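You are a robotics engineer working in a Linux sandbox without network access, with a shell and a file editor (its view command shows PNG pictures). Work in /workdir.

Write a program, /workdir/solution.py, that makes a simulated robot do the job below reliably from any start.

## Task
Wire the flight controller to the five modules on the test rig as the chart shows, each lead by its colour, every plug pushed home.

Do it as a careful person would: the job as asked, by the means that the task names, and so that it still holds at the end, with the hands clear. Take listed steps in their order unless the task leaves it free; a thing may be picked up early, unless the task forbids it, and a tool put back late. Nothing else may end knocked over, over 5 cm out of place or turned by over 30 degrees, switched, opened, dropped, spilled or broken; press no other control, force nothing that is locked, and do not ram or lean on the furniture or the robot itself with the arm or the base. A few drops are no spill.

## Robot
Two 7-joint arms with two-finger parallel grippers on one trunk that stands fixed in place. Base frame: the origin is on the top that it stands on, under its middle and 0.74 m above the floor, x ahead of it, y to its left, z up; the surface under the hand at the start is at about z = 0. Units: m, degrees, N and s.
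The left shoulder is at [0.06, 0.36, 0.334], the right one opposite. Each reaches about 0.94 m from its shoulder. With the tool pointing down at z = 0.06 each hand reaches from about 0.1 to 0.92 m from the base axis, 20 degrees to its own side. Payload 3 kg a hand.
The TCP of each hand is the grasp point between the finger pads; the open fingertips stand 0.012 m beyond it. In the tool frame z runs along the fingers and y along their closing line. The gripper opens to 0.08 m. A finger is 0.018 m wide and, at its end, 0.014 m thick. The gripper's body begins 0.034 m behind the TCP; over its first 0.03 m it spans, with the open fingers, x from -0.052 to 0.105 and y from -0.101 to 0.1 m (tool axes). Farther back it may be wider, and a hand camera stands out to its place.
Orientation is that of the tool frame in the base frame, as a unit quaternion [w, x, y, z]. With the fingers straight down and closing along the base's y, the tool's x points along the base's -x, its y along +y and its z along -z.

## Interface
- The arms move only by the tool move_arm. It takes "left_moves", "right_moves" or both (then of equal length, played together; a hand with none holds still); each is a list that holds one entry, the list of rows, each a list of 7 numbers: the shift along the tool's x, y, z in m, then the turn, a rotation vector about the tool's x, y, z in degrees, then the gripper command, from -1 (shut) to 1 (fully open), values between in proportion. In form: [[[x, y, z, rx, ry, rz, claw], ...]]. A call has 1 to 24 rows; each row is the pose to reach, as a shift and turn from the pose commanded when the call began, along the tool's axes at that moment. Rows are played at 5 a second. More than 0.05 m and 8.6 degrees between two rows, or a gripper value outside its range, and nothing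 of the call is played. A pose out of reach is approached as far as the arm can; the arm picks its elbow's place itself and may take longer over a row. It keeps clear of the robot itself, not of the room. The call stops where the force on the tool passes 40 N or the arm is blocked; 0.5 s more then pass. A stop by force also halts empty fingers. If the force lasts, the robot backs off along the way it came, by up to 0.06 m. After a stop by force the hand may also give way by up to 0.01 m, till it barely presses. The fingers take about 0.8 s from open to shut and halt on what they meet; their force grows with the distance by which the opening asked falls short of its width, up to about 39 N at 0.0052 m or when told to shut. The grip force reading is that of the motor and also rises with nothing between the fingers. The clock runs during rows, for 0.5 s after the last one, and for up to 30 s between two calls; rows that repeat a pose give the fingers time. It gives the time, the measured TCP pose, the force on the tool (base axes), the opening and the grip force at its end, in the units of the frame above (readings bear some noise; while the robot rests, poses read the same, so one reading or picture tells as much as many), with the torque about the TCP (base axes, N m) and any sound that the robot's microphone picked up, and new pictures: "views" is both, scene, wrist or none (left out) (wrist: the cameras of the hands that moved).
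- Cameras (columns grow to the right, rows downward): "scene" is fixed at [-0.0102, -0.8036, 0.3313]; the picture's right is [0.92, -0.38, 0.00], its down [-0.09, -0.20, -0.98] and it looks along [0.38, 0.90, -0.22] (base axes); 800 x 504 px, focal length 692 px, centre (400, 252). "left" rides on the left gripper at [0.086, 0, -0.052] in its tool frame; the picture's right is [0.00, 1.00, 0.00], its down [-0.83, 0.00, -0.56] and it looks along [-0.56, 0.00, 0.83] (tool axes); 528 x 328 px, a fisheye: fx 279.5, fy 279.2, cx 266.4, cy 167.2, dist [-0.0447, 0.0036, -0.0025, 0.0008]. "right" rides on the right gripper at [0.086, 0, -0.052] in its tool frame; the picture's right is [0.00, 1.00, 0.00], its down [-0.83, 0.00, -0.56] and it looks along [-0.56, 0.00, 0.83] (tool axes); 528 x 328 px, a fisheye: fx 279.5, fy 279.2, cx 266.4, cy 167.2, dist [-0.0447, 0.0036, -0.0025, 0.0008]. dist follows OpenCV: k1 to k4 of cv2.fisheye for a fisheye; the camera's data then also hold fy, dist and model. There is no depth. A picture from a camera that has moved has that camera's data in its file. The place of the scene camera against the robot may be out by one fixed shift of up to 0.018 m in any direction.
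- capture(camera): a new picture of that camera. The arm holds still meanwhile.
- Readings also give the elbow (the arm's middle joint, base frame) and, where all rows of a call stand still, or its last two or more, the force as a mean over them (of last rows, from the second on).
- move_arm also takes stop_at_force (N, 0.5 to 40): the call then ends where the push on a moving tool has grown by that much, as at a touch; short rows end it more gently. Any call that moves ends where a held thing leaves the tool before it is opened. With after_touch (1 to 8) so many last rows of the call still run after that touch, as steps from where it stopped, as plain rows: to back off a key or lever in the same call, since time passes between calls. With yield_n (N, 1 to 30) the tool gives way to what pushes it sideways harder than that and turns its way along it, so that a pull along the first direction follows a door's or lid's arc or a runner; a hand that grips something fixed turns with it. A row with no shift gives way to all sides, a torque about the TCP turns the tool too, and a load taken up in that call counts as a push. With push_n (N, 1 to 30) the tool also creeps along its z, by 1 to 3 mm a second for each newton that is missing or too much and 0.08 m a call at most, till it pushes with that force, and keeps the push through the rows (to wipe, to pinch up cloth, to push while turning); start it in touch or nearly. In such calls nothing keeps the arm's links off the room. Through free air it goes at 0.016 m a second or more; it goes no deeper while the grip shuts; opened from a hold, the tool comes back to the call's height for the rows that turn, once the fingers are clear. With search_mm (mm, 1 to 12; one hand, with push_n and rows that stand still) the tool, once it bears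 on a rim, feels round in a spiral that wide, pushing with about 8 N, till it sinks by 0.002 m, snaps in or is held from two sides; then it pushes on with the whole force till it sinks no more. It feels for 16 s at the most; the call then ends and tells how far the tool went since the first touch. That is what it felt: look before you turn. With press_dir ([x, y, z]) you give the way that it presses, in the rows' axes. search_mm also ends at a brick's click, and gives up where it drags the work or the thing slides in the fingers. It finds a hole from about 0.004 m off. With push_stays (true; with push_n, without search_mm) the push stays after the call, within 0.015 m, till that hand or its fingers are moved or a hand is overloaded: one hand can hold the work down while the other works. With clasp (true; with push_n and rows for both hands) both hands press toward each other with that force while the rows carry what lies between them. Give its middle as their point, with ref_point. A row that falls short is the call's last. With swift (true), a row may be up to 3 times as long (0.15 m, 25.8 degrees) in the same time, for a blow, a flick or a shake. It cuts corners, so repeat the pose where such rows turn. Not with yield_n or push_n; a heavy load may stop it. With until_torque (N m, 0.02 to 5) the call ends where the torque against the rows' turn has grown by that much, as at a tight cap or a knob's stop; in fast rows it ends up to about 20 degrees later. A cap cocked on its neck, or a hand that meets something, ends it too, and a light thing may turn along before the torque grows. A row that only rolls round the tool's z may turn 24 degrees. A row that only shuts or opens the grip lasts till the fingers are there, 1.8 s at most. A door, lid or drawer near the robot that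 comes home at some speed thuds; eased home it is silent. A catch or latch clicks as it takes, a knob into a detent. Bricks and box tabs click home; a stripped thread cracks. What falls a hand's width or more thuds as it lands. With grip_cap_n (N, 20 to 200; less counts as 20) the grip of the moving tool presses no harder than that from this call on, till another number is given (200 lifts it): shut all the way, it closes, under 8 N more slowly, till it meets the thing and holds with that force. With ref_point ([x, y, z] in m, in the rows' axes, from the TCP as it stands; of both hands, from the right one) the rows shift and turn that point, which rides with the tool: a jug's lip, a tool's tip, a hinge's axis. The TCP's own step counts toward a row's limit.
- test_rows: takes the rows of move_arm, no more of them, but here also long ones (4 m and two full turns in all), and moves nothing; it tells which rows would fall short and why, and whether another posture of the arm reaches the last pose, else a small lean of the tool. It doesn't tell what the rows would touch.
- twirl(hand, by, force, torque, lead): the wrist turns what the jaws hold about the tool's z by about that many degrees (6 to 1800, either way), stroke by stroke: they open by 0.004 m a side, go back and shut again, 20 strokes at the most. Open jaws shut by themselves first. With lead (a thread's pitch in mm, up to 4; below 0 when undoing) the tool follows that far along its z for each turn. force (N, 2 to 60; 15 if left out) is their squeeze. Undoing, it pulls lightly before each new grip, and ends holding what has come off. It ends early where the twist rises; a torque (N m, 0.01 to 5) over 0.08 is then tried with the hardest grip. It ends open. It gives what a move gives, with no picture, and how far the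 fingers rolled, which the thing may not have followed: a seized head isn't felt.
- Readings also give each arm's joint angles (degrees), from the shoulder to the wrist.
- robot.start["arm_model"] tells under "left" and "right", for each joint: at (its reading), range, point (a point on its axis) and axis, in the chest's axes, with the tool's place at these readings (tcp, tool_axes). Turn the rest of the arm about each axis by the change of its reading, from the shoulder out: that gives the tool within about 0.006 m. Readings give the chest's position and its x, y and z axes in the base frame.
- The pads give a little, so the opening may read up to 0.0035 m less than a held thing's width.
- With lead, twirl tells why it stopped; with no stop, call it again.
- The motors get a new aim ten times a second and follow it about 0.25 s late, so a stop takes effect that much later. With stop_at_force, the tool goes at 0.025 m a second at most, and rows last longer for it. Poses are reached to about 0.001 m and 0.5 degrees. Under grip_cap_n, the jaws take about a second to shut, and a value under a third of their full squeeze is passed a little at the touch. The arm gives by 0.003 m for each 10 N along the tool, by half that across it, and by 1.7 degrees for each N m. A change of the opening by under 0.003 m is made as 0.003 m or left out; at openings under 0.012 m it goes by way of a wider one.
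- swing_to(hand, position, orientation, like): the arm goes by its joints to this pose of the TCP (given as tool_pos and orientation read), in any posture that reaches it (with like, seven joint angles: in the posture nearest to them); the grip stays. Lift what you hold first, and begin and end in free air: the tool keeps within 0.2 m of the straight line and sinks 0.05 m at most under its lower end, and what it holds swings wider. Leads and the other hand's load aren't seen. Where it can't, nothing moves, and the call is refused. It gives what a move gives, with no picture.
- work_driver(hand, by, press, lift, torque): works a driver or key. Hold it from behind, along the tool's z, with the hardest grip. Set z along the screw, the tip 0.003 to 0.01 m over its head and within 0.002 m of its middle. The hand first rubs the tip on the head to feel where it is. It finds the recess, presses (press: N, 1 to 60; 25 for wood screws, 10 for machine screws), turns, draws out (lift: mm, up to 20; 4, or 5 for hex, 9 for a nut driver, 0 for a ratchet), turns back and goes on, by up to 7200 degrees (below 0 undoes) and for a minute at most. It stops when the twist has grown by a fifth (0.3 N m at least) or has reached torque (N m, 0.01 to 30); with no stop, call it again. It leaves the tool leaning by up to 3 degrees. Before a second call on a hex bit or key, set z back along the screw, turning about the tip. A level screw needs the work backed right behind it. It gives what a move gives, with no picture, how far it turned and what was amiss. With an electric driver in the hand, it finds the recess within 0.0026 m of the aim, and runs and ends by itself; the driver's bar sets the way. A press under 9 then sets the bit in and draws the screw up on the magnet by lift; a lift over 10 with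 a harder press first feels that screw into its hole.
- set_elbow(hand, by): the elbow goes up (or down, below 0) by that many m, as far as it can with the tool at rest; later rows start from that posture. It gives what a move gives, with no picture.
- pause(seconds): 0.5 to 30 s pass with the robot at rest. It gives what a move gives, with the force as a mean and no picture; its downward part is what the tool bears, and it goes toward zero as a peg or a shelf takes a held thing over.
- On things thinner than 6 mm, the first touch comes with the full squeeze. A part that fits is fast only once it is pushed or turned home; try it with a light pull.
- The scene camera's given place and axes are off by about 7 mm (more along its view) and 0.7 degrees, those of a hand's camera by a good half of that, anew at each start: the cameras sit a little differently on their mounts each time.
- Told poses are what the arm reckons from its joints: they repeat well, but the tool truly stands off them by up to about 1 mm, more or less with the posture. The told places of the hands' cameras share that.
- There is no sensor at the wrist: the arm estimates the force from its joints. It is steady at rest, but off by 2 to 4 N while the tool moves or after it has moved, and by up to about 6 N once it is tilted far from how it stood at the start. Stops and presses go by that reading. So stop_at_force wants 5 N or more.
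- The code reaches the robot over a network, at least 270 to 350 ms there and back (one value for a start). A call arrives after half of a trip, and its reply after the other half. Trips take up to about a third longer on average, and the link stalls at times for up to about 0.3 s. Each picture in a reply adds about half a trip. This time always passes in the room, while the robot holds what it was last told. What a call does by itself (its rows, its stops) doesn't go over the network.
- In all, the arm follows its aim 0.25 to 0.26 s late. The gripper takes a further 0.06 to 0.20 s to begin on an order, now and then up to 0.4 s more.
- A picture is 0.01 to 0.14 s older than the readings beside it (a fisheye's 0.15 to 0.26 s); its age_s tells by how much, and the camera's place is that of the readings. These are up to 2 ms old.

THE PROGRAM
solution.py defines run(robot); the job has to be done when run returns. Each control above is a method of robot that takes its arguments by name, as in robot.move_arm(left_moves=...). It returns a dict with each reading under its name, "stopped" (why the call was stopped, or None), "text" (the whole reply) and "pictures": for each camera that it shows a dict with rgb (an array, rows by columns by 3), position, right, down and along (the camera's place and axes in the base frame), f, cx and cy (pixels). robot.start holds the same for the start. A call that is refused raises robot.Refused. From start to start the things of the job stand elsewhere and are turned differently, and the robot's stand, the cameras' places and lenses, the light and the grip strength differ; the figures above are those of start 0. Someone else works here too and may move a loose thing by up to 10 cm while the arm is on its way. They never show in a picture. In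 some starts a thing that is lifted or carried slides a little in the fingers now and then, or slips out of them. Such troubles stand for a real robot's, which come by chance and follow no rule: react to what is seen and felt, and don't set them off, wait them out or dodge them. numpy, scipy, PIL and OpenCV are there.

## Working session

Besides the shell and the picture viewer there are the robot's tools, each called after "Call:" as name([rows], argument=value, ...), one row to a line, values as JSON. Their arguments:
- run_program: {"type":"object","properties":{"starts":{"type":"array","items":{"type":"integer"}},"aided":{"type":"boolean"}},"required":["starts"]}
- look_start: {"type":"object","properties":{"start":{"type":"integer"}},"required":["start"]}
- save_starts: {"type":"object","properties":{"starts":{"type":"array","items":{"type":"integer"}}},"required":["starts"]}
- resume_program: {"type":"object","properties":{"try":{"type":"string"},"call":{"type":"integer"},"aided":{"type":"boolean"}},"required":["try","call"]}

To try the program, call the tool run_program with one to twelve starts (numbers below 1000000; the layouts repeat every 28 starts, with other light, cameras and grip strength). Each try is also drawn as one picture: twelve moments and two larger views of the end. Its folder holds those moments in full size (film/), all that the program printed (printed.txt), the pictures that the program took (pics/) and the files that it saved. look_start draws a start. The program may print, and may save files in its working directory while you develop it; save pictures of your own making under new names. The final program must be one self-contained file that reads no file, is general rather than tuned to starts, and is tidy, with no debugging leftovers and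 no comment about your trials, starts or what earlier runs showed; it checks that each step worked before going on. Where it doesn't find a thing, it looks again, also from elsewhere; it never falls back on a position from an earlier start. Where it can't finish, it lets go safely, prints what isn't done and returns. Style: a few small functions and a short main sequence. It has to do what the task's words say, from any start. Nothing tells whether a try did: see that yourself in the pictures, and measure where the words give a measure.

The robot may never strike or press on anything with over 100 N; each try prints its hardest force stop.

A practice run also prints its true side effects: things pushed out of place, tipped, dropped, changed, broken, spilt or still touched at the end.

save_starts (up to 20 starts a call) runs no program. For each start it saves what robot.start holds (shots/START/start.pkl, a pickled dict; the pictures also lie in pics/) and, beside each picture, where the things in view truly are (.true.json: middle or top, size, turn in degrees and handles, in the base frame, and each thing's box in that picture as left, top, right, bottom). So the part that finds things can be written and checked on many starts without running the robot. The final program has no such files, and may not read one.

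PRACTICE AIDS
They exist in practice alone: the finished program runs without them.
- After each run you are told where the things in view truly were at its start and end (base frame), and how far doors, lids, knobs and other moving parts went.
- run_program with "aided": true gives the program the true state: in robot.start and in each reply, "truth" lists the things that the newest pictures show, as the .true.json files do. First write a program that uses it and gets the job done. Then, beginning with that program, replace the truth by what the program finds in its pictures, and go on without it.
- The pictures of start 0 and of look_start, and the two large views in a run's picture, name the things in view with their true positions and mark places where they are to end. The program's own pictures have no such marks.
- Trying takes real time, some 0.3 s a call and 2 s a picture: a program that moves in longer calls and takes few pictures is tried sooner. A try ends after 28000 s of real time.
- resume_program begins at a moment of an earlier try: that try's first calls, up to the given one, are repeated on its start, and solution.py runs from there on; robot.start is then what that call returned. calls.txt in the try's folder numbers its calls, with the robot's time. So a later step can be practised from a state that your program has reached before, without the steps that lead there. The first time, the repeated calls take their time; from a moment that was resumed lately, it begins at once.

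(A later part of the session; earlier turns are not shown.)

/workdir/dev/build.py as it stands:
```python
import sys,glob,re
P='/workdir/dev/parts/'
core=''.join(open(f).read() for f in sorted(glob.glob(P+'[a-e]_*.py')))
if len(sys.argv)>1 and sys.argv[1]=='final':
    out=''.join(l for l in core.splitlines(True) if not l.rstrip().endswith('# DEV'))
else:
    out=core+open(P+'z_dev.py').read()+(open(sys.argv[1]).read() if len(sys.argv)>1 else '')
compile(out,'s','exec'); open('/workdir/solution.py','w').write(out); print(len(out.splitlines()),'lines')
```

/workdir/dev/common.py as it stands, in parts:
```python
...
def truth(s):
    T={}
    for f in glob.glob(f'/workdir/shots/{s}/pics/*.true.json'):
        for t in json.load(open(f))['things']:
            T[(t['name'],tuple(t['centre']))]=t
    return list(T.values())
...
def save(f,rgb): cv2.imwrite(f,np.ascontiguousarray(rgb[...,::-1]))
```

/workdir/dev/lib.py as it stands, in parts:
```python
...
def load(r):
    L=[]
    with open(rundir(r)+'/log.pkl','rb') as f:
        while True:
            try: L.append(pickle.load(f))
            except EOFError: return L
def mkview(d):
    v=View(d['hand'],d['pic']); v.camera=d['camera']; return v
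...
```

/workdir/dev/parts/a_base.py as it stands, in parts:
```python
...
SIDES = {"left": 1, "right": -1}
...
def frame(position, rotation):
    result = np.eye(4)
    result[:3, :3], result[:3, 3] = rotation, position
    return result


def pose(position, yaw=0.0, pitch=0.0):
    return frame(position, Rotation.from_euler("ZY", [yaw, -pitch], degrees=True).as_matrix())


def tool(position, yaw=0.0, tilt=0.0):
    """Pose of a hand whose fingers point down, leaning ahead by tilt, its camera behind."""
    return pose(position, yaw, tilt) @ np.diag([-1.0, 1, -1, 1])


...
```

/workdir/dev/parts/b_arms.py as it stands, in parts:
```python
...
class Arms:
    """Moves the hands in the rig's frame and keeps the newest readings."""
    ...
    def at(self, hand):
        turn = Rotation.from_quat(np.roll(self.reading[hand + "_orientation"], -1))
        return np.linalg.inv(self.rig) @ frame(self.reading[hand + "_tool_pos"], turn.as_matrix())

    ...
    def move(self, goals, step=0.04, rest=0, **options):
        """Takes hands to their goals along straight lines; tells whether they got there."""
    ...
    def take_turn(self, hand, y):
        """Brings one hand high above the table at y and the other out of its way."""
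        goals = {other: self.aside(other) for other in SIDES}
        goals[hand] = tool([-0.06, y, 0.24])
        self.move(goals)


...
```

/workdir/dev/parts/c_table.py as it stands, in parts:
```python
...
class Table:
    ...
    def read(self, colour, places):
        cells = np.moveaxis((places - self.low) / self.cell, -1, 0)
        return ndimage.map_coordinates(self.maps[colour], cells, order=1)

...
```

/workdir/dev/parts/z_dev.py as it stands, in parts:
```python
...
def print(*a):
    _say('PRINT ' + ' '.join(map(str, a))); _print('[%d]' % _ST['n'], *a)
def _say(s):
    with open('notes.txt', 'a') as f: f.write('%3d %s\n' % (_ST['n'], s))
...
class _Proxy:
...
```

Call:
run_program(starts=[16], aided=true)

```text
start 16: the program ran to its end; ended at 135 s after 46 calls; force stops 0; side effects: none; picture: runs/010_start16/film.png
truly, at the start (base frame, m): yellow lead middle [0.264, -0.345, 0.003]; yellow plug middle [0.361, -0.269, 0.007], turned -77.0 degrees; yellow plug middle [0.385, -0.37, 0.007], turned -77.0 degrees; blue lead middle [0.279, 0.2, 0.003]; blue plug middle [0.398, 0.233, 0.007], turned -99.0 degrees; blue plug middle [0.381, 0.131, 0.007], turned -99.0 degrees; red lead middle [0.278, -0.013, 0.003]; red plug middle [0.362, 0.078, 0.007], turned -67.0 degrees; red plug middle [0.402, -0.018, 0.007], turned -67.0 degrees; green lead middle [0.249, -0.489, 0.003]; green plug middle [0.366, -0.447, 0.007], turned -95.0 degrees; green plug middle [0.357, -0.55, 0.007], turned -95.0 degrees; white lead middle [0.258, -0.187, 0.003]; white plug middle [0.359, -0.116, 0.007], turned -80.0 degrees; white plug middle [0.378, -0.218, 0.007], turned -80.0 degrees; wiring chart middle [0.664, -0.13, 0.133], turned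 -89.0 degrees
truly, at the end (base frame, m): yellow lead middle [0.264, -0.345, 0.003]; yellow plug middle [0.361, -0.269, 0.007], turned -77.0 degrees; yellow plug middle [0.385, -0.37, 0.007], turned -77.0 degrees; blue lead middle [0.279, 0.2, 0.003]; blue plug middle [0.398, 0.233, 0.007], turned -99.0 degrees; blue plug middle [0.381, 0.131, 0.007], turned -99.0 degrees; red lead middle [0.278, -0.013, 0.003]; red plug middle [0.362, 0.078, 0.007], turned -67.0 degrees; red plug middle [0.402, -0.018, 0.007], turned -67.0 degrees; green lead middle [0.249, -0.489, 0.003]; green plug middle [0.366, -0.447, 0.007], turned -95.0 degrees; green plug middle [0.357, -0.55, 0.007], turned -95.0 degrees; white lead middle [0.258, -0.187, 0.003]; white plug middle [0.359, -0.116, 0.007], turned -80.0 degrees; white plug middle [0.378, -0.218, 0.007], turned -80.0 degrees; wiring chart middle [0.664, -0.13, 0.133], turned -89.0 degrees
up 30 16 4 91 -1 72 35 | -12 -32 0 144 0 68 -12 t 1
first 26 -35 1 157 0 58 27 | -1 -44 12 162 10 62 2 t 4
survey 25 -1 -7 129 9 80 14 | -4 -4 15 132 6 81 7 t 7
survey 35 16 4 105 17 82 33 | -17 -2 0 130 -8 81 -13 t 10
turn 58 32 2 86 -2 61 62 | -33 -34 -23 149 -14 63 -47 t 12
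low 59 33 5 116 -25 9 28 | -33 -33 -23 149 -14 63 -47 t 16
sock 82 31 -25 120 -19 21 79 | -33 -33 -23 149 -14 63 -47 t 18
survey 53 -2 -34 129 8 80 15 | -7 -5 18 133 6 81 7 t 24
survey 65 18 -28 105 25 84 27 | -20 -2 3 130 -8 81 -12 t 27
turn 15 -69 -57 144 -52 91 -13 | 1 -9 40 141 8 45 35 t 32
low 15 -69 -57 144 -52 90 -13 | -1 14 57 164 35 -17 -42 t 35
sock 15 -69 -57 144 -52 90 -14 | 15 18 35 149 89 -26 -44 t 37
survey 21 -63 -50 152 -44 89 0 | 29 5 6 131 163 -32 -131 t 41
survey 24 -62 -47 154 -41 89 5 | 28 4 6 131 163 -32 -132 t 43
turn 28 -62 -41 159 -34 86 14 | -26 2 59 135 163 -32 -134 t 45
 swing left -33 -48 13 161 7 73 -27 | -26 2 59 135 163 -32 -134 t 48
 swing right -33 -48 13 161 7 73 -27 | 1 -25 30 166 15 23 17 t 53
low -55 -19 121 138 38 22 -7 | 1 -25 30 166 15 23 17 t 57
sock -55 -19 121 138 38 22 -7 | 1 -25 30 166 15 23 17 t 58
survey -76 18 98 130 -4 80 28 | -7 -4 17 132 6 81 7 t 62
survey -16 33 65 106 -8 79 53 | -19 -2 3 130 -8 81 -13 t 65
turn -153 84 121 142 -61 104 -6 | 10 5 39 127 -4 48 52 t 70
 swing right -153 84 121 142 -61 104 -6 | -50 -57 87 122 60 75 10 t 74
 swing left -59 -31 0 149 0 62 -59 | -50 -57 87 122 60 75 10 t 81
low -59 -31 0 149 0 62 -59 | -40 -45 110 142 101 33 -71 t 83
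sock -59 -31 0 149 0 62 -59 | -51 -47 108 154 96 24 -26 t 86
survey -40 -3 58 129 11 81 12 | -71 -24 78 131 22 87 -9 t 92
survey -12 29 59 106 -2 79 49 | -95 -11 77 130 0 80 -21 t 94
turn -11 9 62 127 -10 48 57 | -86 -34 25 149 15 63 -72 t 97
 swing left 47 4 2 127 0 48 49 | -86 -34 25 149 15 63 -72 t 100
 swing right 47 4 2 127 0 48 49 | 21 -77 -58 143 -57 97 -9 t 105
low 59 15 -7 151 -25 -10 18 | 21 -77 -58 143 -57 97 -9 t 107
sock 98 37 -39 120 8 20 59 | 21 -77 -58 143 -57 97 -9 t 110
survey 88 -4 -68 129 5 80 18 | 90 -23 -75 132 -12 82 26 t 115
survey 86 26 -53 104 35 89 20 | 73 -29 -83 128 -29 90 7 t 118
turn 24 -82 -58 143 -59 102 -7 | 44 -49 -60 156 -47 63 21 t 124
 swing right 24 -82 -58 142 -59 102 -7 | 3 -27 -19 159 -11 47 -5 t 126
 swing left -20 -38 -35 148 -23 66 -39 | 3 -27 -19 159 -11 47 -5 t 128
low -20 -38 -35 148 -23 66 -39 | -49 -12 30 173 68 30 -142 t 132
sock -20 -38 -35 148 -23 66 -39 | -74 -29 71 173 89 45 -137 t 134
```

```bash
cd /workdir; cat runs/010*/printed.txt | head -22; cut -c1-200 runs/010*/notes.txt
```

```text
up 30 16 4 91 -1 72 35 | -12 -32 0 144 0 68 -12 t 1
first 26 -35 1 157 0 58 27 | -1 -44 12 162 10 62 2 t 4
survey 25 -1 -7 129 9 80 14 | -4 -4 15 132 6 81 7 t 7
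survey 35 16 4 105 17 82 33 | -17 -2 0 130 -8 81 -13 t 10
turn 58 32 2 86 -2 61 62 | -33 -34 -23 149 -14 63 -47 t 12
low 59 33 5 116 -25 9 28 | -33 -33 -23 149 -14 63 -47 t 16
sock 82 31 -25 120 -19 21 79 | -33 -33 -23 149 -14 63 -47 t 18
survey 53 -2 -34 129 8 80 15 | -7 -5 18 133 6 81 7 t 24
survey 65 18 -28 105 25 84 27 | -20 -2 3 130 -8 81 -12 t 27
turn 15 -69 -57 144 -52 91 -13 | 1 -9 40 141 8 45 35 t 32
low 15 -69 -57 144 -52 90 -13 | -1 14 57 164 35 -17 -42 t 35
sock 15 -69 -57 144 -52 90 -14 | 15 18 35 149 89 -26 -44 t 37
survey 21 -63 -50 152 -44 89 0 | 29 5 6 131 163 -32 -131 t 41
survey 24 -62 -47 154 -41 89 5 | 28 4 6 131 163 -32 -132 t 43
turn 28 -62 -41 159 -34 86 14 | -26 2 59 135 163 -32 -134 t 45
 swing left -33 -48 13 161 7 73 -27 | -26 2 59 135 163 -32 -134 t 48
 swing right -33 -48 13 161 7 73 -27 | 1 -25 30 166 15 23 17 t 53
low -55 -19 121 138 38 22 -7 | 1 -25 30 166 15 23 17 t 57
sock -55 -19 121 138 38 22 -7 | 1 -25 30 166 15 23 17 t 58
survey -76 18 98 130 -4 80 28 | -7 -4 17 132 6 81 7 t 62
survey -16 33 65 106 -8 79 53 | -19 -2 3 130 -8 81 -13 t 65
turn -153 84 121 142 -61 104 -6 | 10 5 39 127 -4 48 52 t 70
 15    ! move_arm  ['right hand out of reach, approached as far as the arm can: row 3 (row 3: joint 5, 6 at its end (1 is at the shoulder); short by 0.011 m and 5.0 degrees)']
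 15    ! move missed left:([-0.03 0.35 0.26] [-0.149 -0.369 0.0367 0.364 23 -0.0219] [1 -0.2 -0.1]) right:([-0.03 -0.12 0.26] [-0.0385 -0.101 -0.046 0.424 44.6 0.235] [-2 0.4 -0.5])
 16    ! move_arm  ['right hand out of reach, approached as far as the arm can: row 1 (row 1: joint 5, 6 at its end (1 is at the shoulder); short by 0.016 m and 2.0 degrees)']
 16    ! move missed left:([-0.03 0.12 0.26] [-0.141 -0.562 0.0316 0.141 21.5 -0.0815] [0 1.2 0.5]) right:([-0.03 -0.35 0.26] [-0.0381 -0.326 -0.0474 0.424 44.6 0.235] [-1.5 0.6 0.7])
 17    ! move_arm  ['right hand out of reach, approached as far as the arm can: row 2 (row 2: joint 5, 6 at its end (1 is at the shoulder); short by 0.019 m and 1.0 degrees)']
 17    ! move missed left:([-0.06 -0.2 0.24] [-0.104 -0.804 0.0527 0 -8.02 -0.115] [0.1 0.5 -0.3]) right:([-0.215 -0.53 0.33] [0.117 -0.479 -0.156 0.575 14.1 -0] [-1.2 0.2 -0.7])
 18    ! move_arm  ['left hand out of reach, approached as far as the arm can: row 15 (row 15: the arm would meet the other arm; short by 0.016 m and 1.0 degrees)']
 18    ! move missed left:([-0.15 -0.2 0.1] [-0.145 -0.177 0.108 1.98 -8.54 18.2] [0.5 1.1 -0.3])
 19    ! move_arm  ['left hand out of reach, approached as far as the arm can: row 1 (row 1: the arm would meet the other arm; short by 0.02 m and 7.0 degrees)']
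 19    ! move missed left:([-0.06 0 0.1] [-0.0824 0.0311 0.0807 -16 -9.96 -39.1] [0.6 1.1 -0.2])
 20    ! move_arm  ['left hand out of reach, approached as far as the arm can: row 1 (row 1: the arm would meet the other arm; short by 0.018 m and 7.0 degrees)']
 20    ! move missed left:([-0.06 0 0.2] [-0.105 0.0248 -0.0166 -16 -9.96 -39.1] [0.5 1.2 -0.4])
 37    ! move_arm  ['right hand out of reach, approached as far as the arm can: row 2 (row 2: joint 4 at its end (1 is at the shoulder); short by 0.039 m and 7.0 degrees)']
 37    ! move missed right:([-0.06 0 0.1] [-0.236 0.0991 0.0954 19.7 -0.029 48.4] [-2.1 0.2 -0.1])
 38    ! move_arm  ['right hand out of reach, approached as far as the arm can: row 1 (row 1: joint 4 at its end (1 is at the shoulder); short by 0.032 m and 6.0 degrees)']
 38    ! move missed right:([-0.06 0 0.2] [-0.268 0.103 0.001 19.4 -0.119 47.4] [-1.8 0 0])
```

```bash
cd /workdir; cat > dev/x_post.py <<'E'

def run(robot):
    R = _Proxy(robot); arms = Arms(R)
    def J(t): _say(t + ' ' + ' | '.join(' '.join('%d' % a for a in arms.reading[h + '_joint angles']) + ' e%.2f' % arms.reading[h + '_elbow'][2] for h in SIDES) + ' t %.0f' % arms.reading['clock'])
    arms.move({hand: frame([*arms.at(hand)[:2, 3], 0.37], arms.at(hand)[:3, :3]) for hand in SIDES})
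    arms.move({'left': tool([.36, .2, .3]), 'right': tool([.36, -.3, .3])})
    arms.rig = pose([0.465, -0.15, 0])
    def up(h):
        try: arms.reading = R.set_elbow(hand=h, by=0.3)
        except R.Refused as e: _say('refused' + str(e)[:200])
    for k in range(6):
        for l, r in ((0.35, -0.12), (0.12, -0.35)):
            arms.move({"left": tool([-0.03, l, 0.26], 0, -30), "right": tool([-0.03, r, 0.26], 0, -30)})
        J('survey')
        h = ('left', 'right')[k % 2]; y = (-0.1, 0.1, -0.2, 0.2, 0.1, 0.3)[k]
        arms.take_turn(h, y); J('turn')
        up('left'); up('right'); J(' up')
        if k == 0: _say(arms.reading['text'][-400:])
        arms.move({h: tool([-0.15, y, 0.1], (-60, 60)[k % 2], 12)}); J('low')
        arms.move({h: tool([-0.06, 0, 0.1], 0, 12)}); J('sock')
        arms.move({h: tool([-0.06, 0, 0.2], 0, 12)}); up(h); J(' up')
E
python3 dev/build.py dev/x_post.py
```

```text
786 lines
```

Call:
run_program(starts=[16], aided=true)

```text
start 16: the program ran to its end; ended at 139 s after 56 calls; force stops 0; side effects: none; picture: runs/011_start16/film.png
truly, at the start (base frame, m): yellow lead middle [0.264, -0.345, 0.003]; yellow plug middle [0.361, -0.269, 0.007], turned -77.0 degrees; yellow plug middle [0.385, -0.37, 0.007], turned -77.0 degrees; blue lead middle [0.279, 0.2, 0.003]; blue plug middle [0.398, 0.233, 0.007], turned -99.0 degrees; blue plug middle [0.381, 0.131, 0.007], turned -99.0 degrees; red lead middle [0.278, -0.013, 0.003]; red plug middle [0.362, 0.078, 0.007], turned -67.0 degrees; red plug middle [0.402, -0.018, 0.007], turned -67.0 degrees; green lead middle [0.249, -0.489, 0.003]; green plug middle [0.366, -0.447, 0.007], turned -95.0 degrees; green plug middle [0.357, -0.55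, 0.007], turned -95.0 degrees; white lead middle [0.258, -0.187, 0.003]; white plug middle [0.359, -0.116, 0.007], turned -80.0 degrees; white plug middle [0.378, -0.218, 0.007], turned -80.0 degrees; wiring chart middle [0.664, -0.13, 0.133], turned -89.0 degrees
truly, at the end (base frame, m): yellow lead middle [0.264, -0.345, 0.003]; yellow plug middle [0.361, -0.269, 0.007], turned -77.0 degrees; yellow plug middle [0.385, -0.37, 0.007], turned -77.0 degrees; blue lead middle [0.279, 0.2, 0.003]; blue plug middle [0.398, 0.233, 0.007], turned -99.0 degrees; blue plug middle [0.381, 0.131, 0.007], turned -99.0 degrees; red lead middle [0.278, -0.013, 0.003]; red plug middle [0.362, 0.078, 0.007], turned -67.0 degrees; red plug middle [0.402, -0.018, 0.007], turned -67.0 degrees; green lead middle [0.249, -0.489, 0.003]; green plug middle [0.366, -0.447, 0.007], turned -95.0 degrees; green plug middle [0.357, -0.55, 0.007], turned -95.0 degrees; white lead middle [0.258, -0.187, 0.003]; white plug middle [0.359, -0.116, 0.007], turned -80.0 degrees; white plug middle [0.378, -0.218, 0.007], turned -80.0 degrees; wiring chart middle [0.664, -0.13, 0.133], turned -89.0 degrees
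```

```bash
cd /workdir; cut -c1-200 runs/011*/notes.txt
```

```text
  4 survey 35 16 4 105 17 82 33 e0.61 | -17 -2 0 130 -8 81 -13 e0.65 t 10
  5 turn 58 32 2 86 -2 61 62 e0.56 | -33 -34 -23 149 -14 63 -47 e0.64 t 12
  6    ! set_elbow  ['left hand out of reach, approached as far as the arm can: row 1']
  7    ! set_elbow  ['right hand out of reach, approached as far as the arm can: row 1']
  7  up 58 31 2 86 -2 61 62 e0.56 | -42 -32 -15 149 -9 62 -51 e0.64 t 14
  7 , 0.001]
right_ft_force: [-0.7, -0.2, -0.2]
right_torque: [0.05, -0.11, 0.16]
right_grip_width: 0.08
right_gripper_force: 0.1
right_joint angles: [-42.7, -32.2, -15.4, 149.3, -9.2, 62.4, -51.6]
right_elbow: [-0.0287, -0.308, 0.6439]
right hand out of reach, approached as far as the arm can: row 1
chest position: [0.0001, -0.0, 0.3341]
chest axes: [[1.0, 0.0, 0.0], [0.0, 1.0, 0.0], [0.0, 0.0, 1.0]]
  8 low 55 34 11 110 -17 24 19 e0.55 | -42 -32 -15 149 -9 62 -51 e0.64 t 18
  9 sock 65 29 -9 117 -12 27 69 e0.57 | -42 -32 -15 149 -9 62 -51 e0.64 t 20
 11    ! set_elbow  ['left hand out of reach, approached as far as the arm can: row 1']
 11  up 65 18 -8 117 -12 38 67 e0.61 | -42 -32 -15 149 -9 62 -51 e0.64 t 23
 13 survey 50 17 -12 105 22 83 30 e0.61 | -29 -2 13 130 -7 81 -13 e0.65 t 30
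 14 turn 7 -59 -55 145 -45 81 -20 e0.53 | -11 -11 53 141 12 46 32 e0.65 t 35
 15    ! set_elbow  ['left hand out of reach, approached as far as the arm can: row 1']
 16    ! set_elbow  ['right hand out of reach, approached as far as the arm can: row 1']
 16  up -41 -32 -16 149 -9 62 -51 e0.64 | -11 -11 53 141 12 46 32 e0.65 t 38
 17 low -41 -32 -16 149 -9 62 -51 e0.64 | 7 7 36 161 -25 1 8 e0.64 t 41
 18 sock -41 -32 -16 149 -9 62 -51 e0.64 | 25 5 0 158 -43 7 68 e0.64 t 43
 20    ! set_elbow  ['right hand out of reach, approached as far as the arm can: row 1']
 20  up -41 -32 -16 149 -9 62 -51 e0.64 | 28 -15 3 160 -13 24 43 e0.66 t 46
 22 survey 1 21 42 106 6 79 42 e0.60 | 12 -2 -28 130 -9 81 -12 e0.65 t 53
 23 turn 51 58 28 45 -24 80 71 e0.44 | -9 -44 -44 147 -31 69 -33 e0.60 t 56
 24    ! set_elbow  ['left hand out of reach, approached as far as the arm can: row 1']
 25    ! set_elbow  ['right hand out of reach, approached as far as the arm can: row 1']
 25  up 55 56 18 45 -15 79 69 e0.44 | -46 -31 -12 149 -7 61 -53 e0.65 t 59
 26 low 52 50 22 84 -29 38 27 e0.48 | -45 -31 -12 149 -7 61 -53 e0.65 t 62
 27 sock 52 29 4 116 -24 29 77 e0.57 | -45 -31 -12 149 -7 61 -53 e0.65 t 65
 29    ! set_elbow  ['left hand out of reach, approached as far as the arm can: row 1']
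 29  up 50 18 7 116 -19 40 71 e0.61 | -45 -31 -12 149 -7 61 -53 e0.65 t 68
 31 survey 33 16 7 105 17 81 34 e0.61 | -32 -2 16 130 -7 81 -13 e0.65 t 75
 32 turn -6 -46 -46 147 -33 71 -30 e0.59 | -7 8 57 127 -10 48 57 e0.64 t 80
 33    ! set_elbow  ['left hand out of reach, approached as far as the arm can: row 1']
 34    ! set_elbow  ['right hand out of reach, approached as far as the arm can: row 1']
 34  up -32 -34 -24 149 -15 63 -46 e0.64 | -7 8 57 127 -10 48 57 e0.64 t 84
 35 low -32 -34 -24 149 -15 63 -46 e0.64 | 5 21 44 143 -52 14 36 e0.61 t 86
 36 sock -32 -34 -24 149 -15 63 -46 e0.64 | 0 5 23 157 -50 9 73 e0.64 t 89
 38    ! set_elbow  ['right hand out of reach, approached as far as the arm can: row 1']
 38  up -32 -34 -24 149 -15 63 -46 e0.64 | 8 -16 26 160 0 23 33 e0.66 t 92
 40 survey 11 18 31 106 10 79 39 e0.61 | -10 -2 -6 130 -8 81 -12 e0.65 t 99
 41 turn 17 5 32 127 -4 48 52 e0.64 | -26 -36 -29 149 -19 64 -42 e0.63 t 102
 42    ! set_elbow  ['left hand out of reach, approached as far as the arm can: row 1']
 43    ! set_elbow  ['right hand out of reach, approached as far as the arm can: row 1']
 43  up 17 5 32 127 -4 48 52 e0.64 | -55 -31 -3 149 -2 61 -57 e0.65 t 105
 44 low 21 16 29 145 -36 9 24 e0.62 | -55 -31 -3 149 -2 61 -57 e0.65 t 107
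 45 sock 45 29 11 116 -30 31 80 e0.57 | -55 -31 -3 149 -2 61 -57 e0.65 t 110
 47    ! set_elbow  ['left hand out of reach, approached as far as the arm can: row 1']
 47  up 42 18 15 116 -22 40 74 e0.61 | -55 -31 -3 149 -2 61 -57 e0.65 t 114
 49 survey 26 17 14 106 15 80 35 e0.61 | -46 -2 30 130 -7 80 -13 e0.65 t 121
 50 turn -12 -41 -41 147 -28 68 -35 e0.61 | 5 27 55 109 -26 57 73 e0.59 t 126
 51    ! set_elbow  ['left hand out of reach, approached as far as the arm can: row 1']
 52    ! set_elbow  ['right hand out of reach, approached as far as the arm can: row 1']
 52  up -46 -31 -12 149 -6 61 -53 e0.65 | 20 20 38 110 -15 54 65 e0.61 t 130
 53 low -46 -31 -12 149 -6 61 -53 e0.65 | 25 28 34 128 -45 21 36 e0.58 t 132
 54 sock -46 -31 -12 149 -6 61 -53 e0.65 | 13 5 11 157 -46 8 69 e0.64 t 135
 56    ! set_elbow  ['right hand out of reach, approached as far as the arm can: row 1']
 56  up -47 -31 -10 149 -6 61 -53 e0.65 | 18 -15 14 160 -6 24 38 e0.66 t 138
```

```bash
cd /workdir; cat > dev/t3.py <<'E'
exec(open('/workdir/dev/lib.py').read())
L=load('009'); l=[l for l in L if l['tag']=='chart'][0]; v=mkview(l['views'][0])
print([t for t in l['truth'] if 'chart' in t['name']], l['rig'][:3,3], v.camera[:3,3])
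im=v.lens['rgb'][::-1,::-1]
C.save('pics/a.png',cv2.resize(im,None,fx=2.5,fy=2.5,interpolation=cv2.INTER_CUBIC))
for s in range(28):
    t=[t for t in C.truth(s) if 'chart' in t['name']]
    print(s,[(x['centre'][:2],x['yaw']) for x in t][:1],end='; ')
E
python3 dev/t3.py
```

```text
[{'name': 'wiring chart', 'centre': [0.664, -0.13, 0.133], 'size': [0.42, 0.193, 0.265], 'yaw': -89.0, 'tilt': 0, 'foot_top_z': [0.0, 0.265]}] [ 0.46 -0.15  0.  ] [-0.15  0.    0.21]
0 [([0.619, 0.0], -90.0)]; 1 [([0.67, -0.087], -91.0)]; 2 [([0.669, -0.1], -90.0)]; 3 [([0.619, -0.05], -90.0)]; 4 [([0.667, -0.081], -91.0)]; 5 [([0.669, -0.05], -90.0)]; 6 [([0.667, -0.038], -90.0)]; 7 [([0.669, -0.139], -91.0)]; 8 [([0.669, 0.05], -90.0)]; 9 [([0.669, -0.05], -90.0)]; 10 [([0.669, -0.05], -90.0)]; 11 [([0.665, -0.051], -91.0)]; 12 [([0.663, -0.067], -90.0)]; 13 [([0.664, -0.09], -90.0)]; 14 [([0.669, -0.05], -90.0)]; 15 [([0.669, -0.05], -90.0)]; 16 [([0.664, -0.13], -89.0)]; 17 [([0.669, -0.05], -90.0)]; 18 [([0.669, -0.1], -90.0)]; 19 [([0.667, 0.003], -90.0)]; 20 [([0.665, -0.069], -89.0)]; 21 [([0.666, -0.141], -91.0)]; 22 [([0.664, 0.068], -90.0)]; 23 [([0.669, 0.05], -90.0)]; 24 [([0.669, -0.05], -90.0)]; 25 [([0.669, -0.1], -90.0)]; 26 [([0.662, -0.047], -90.0)]; 27 [([0.669, -0.013], -90.0)]; 
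```

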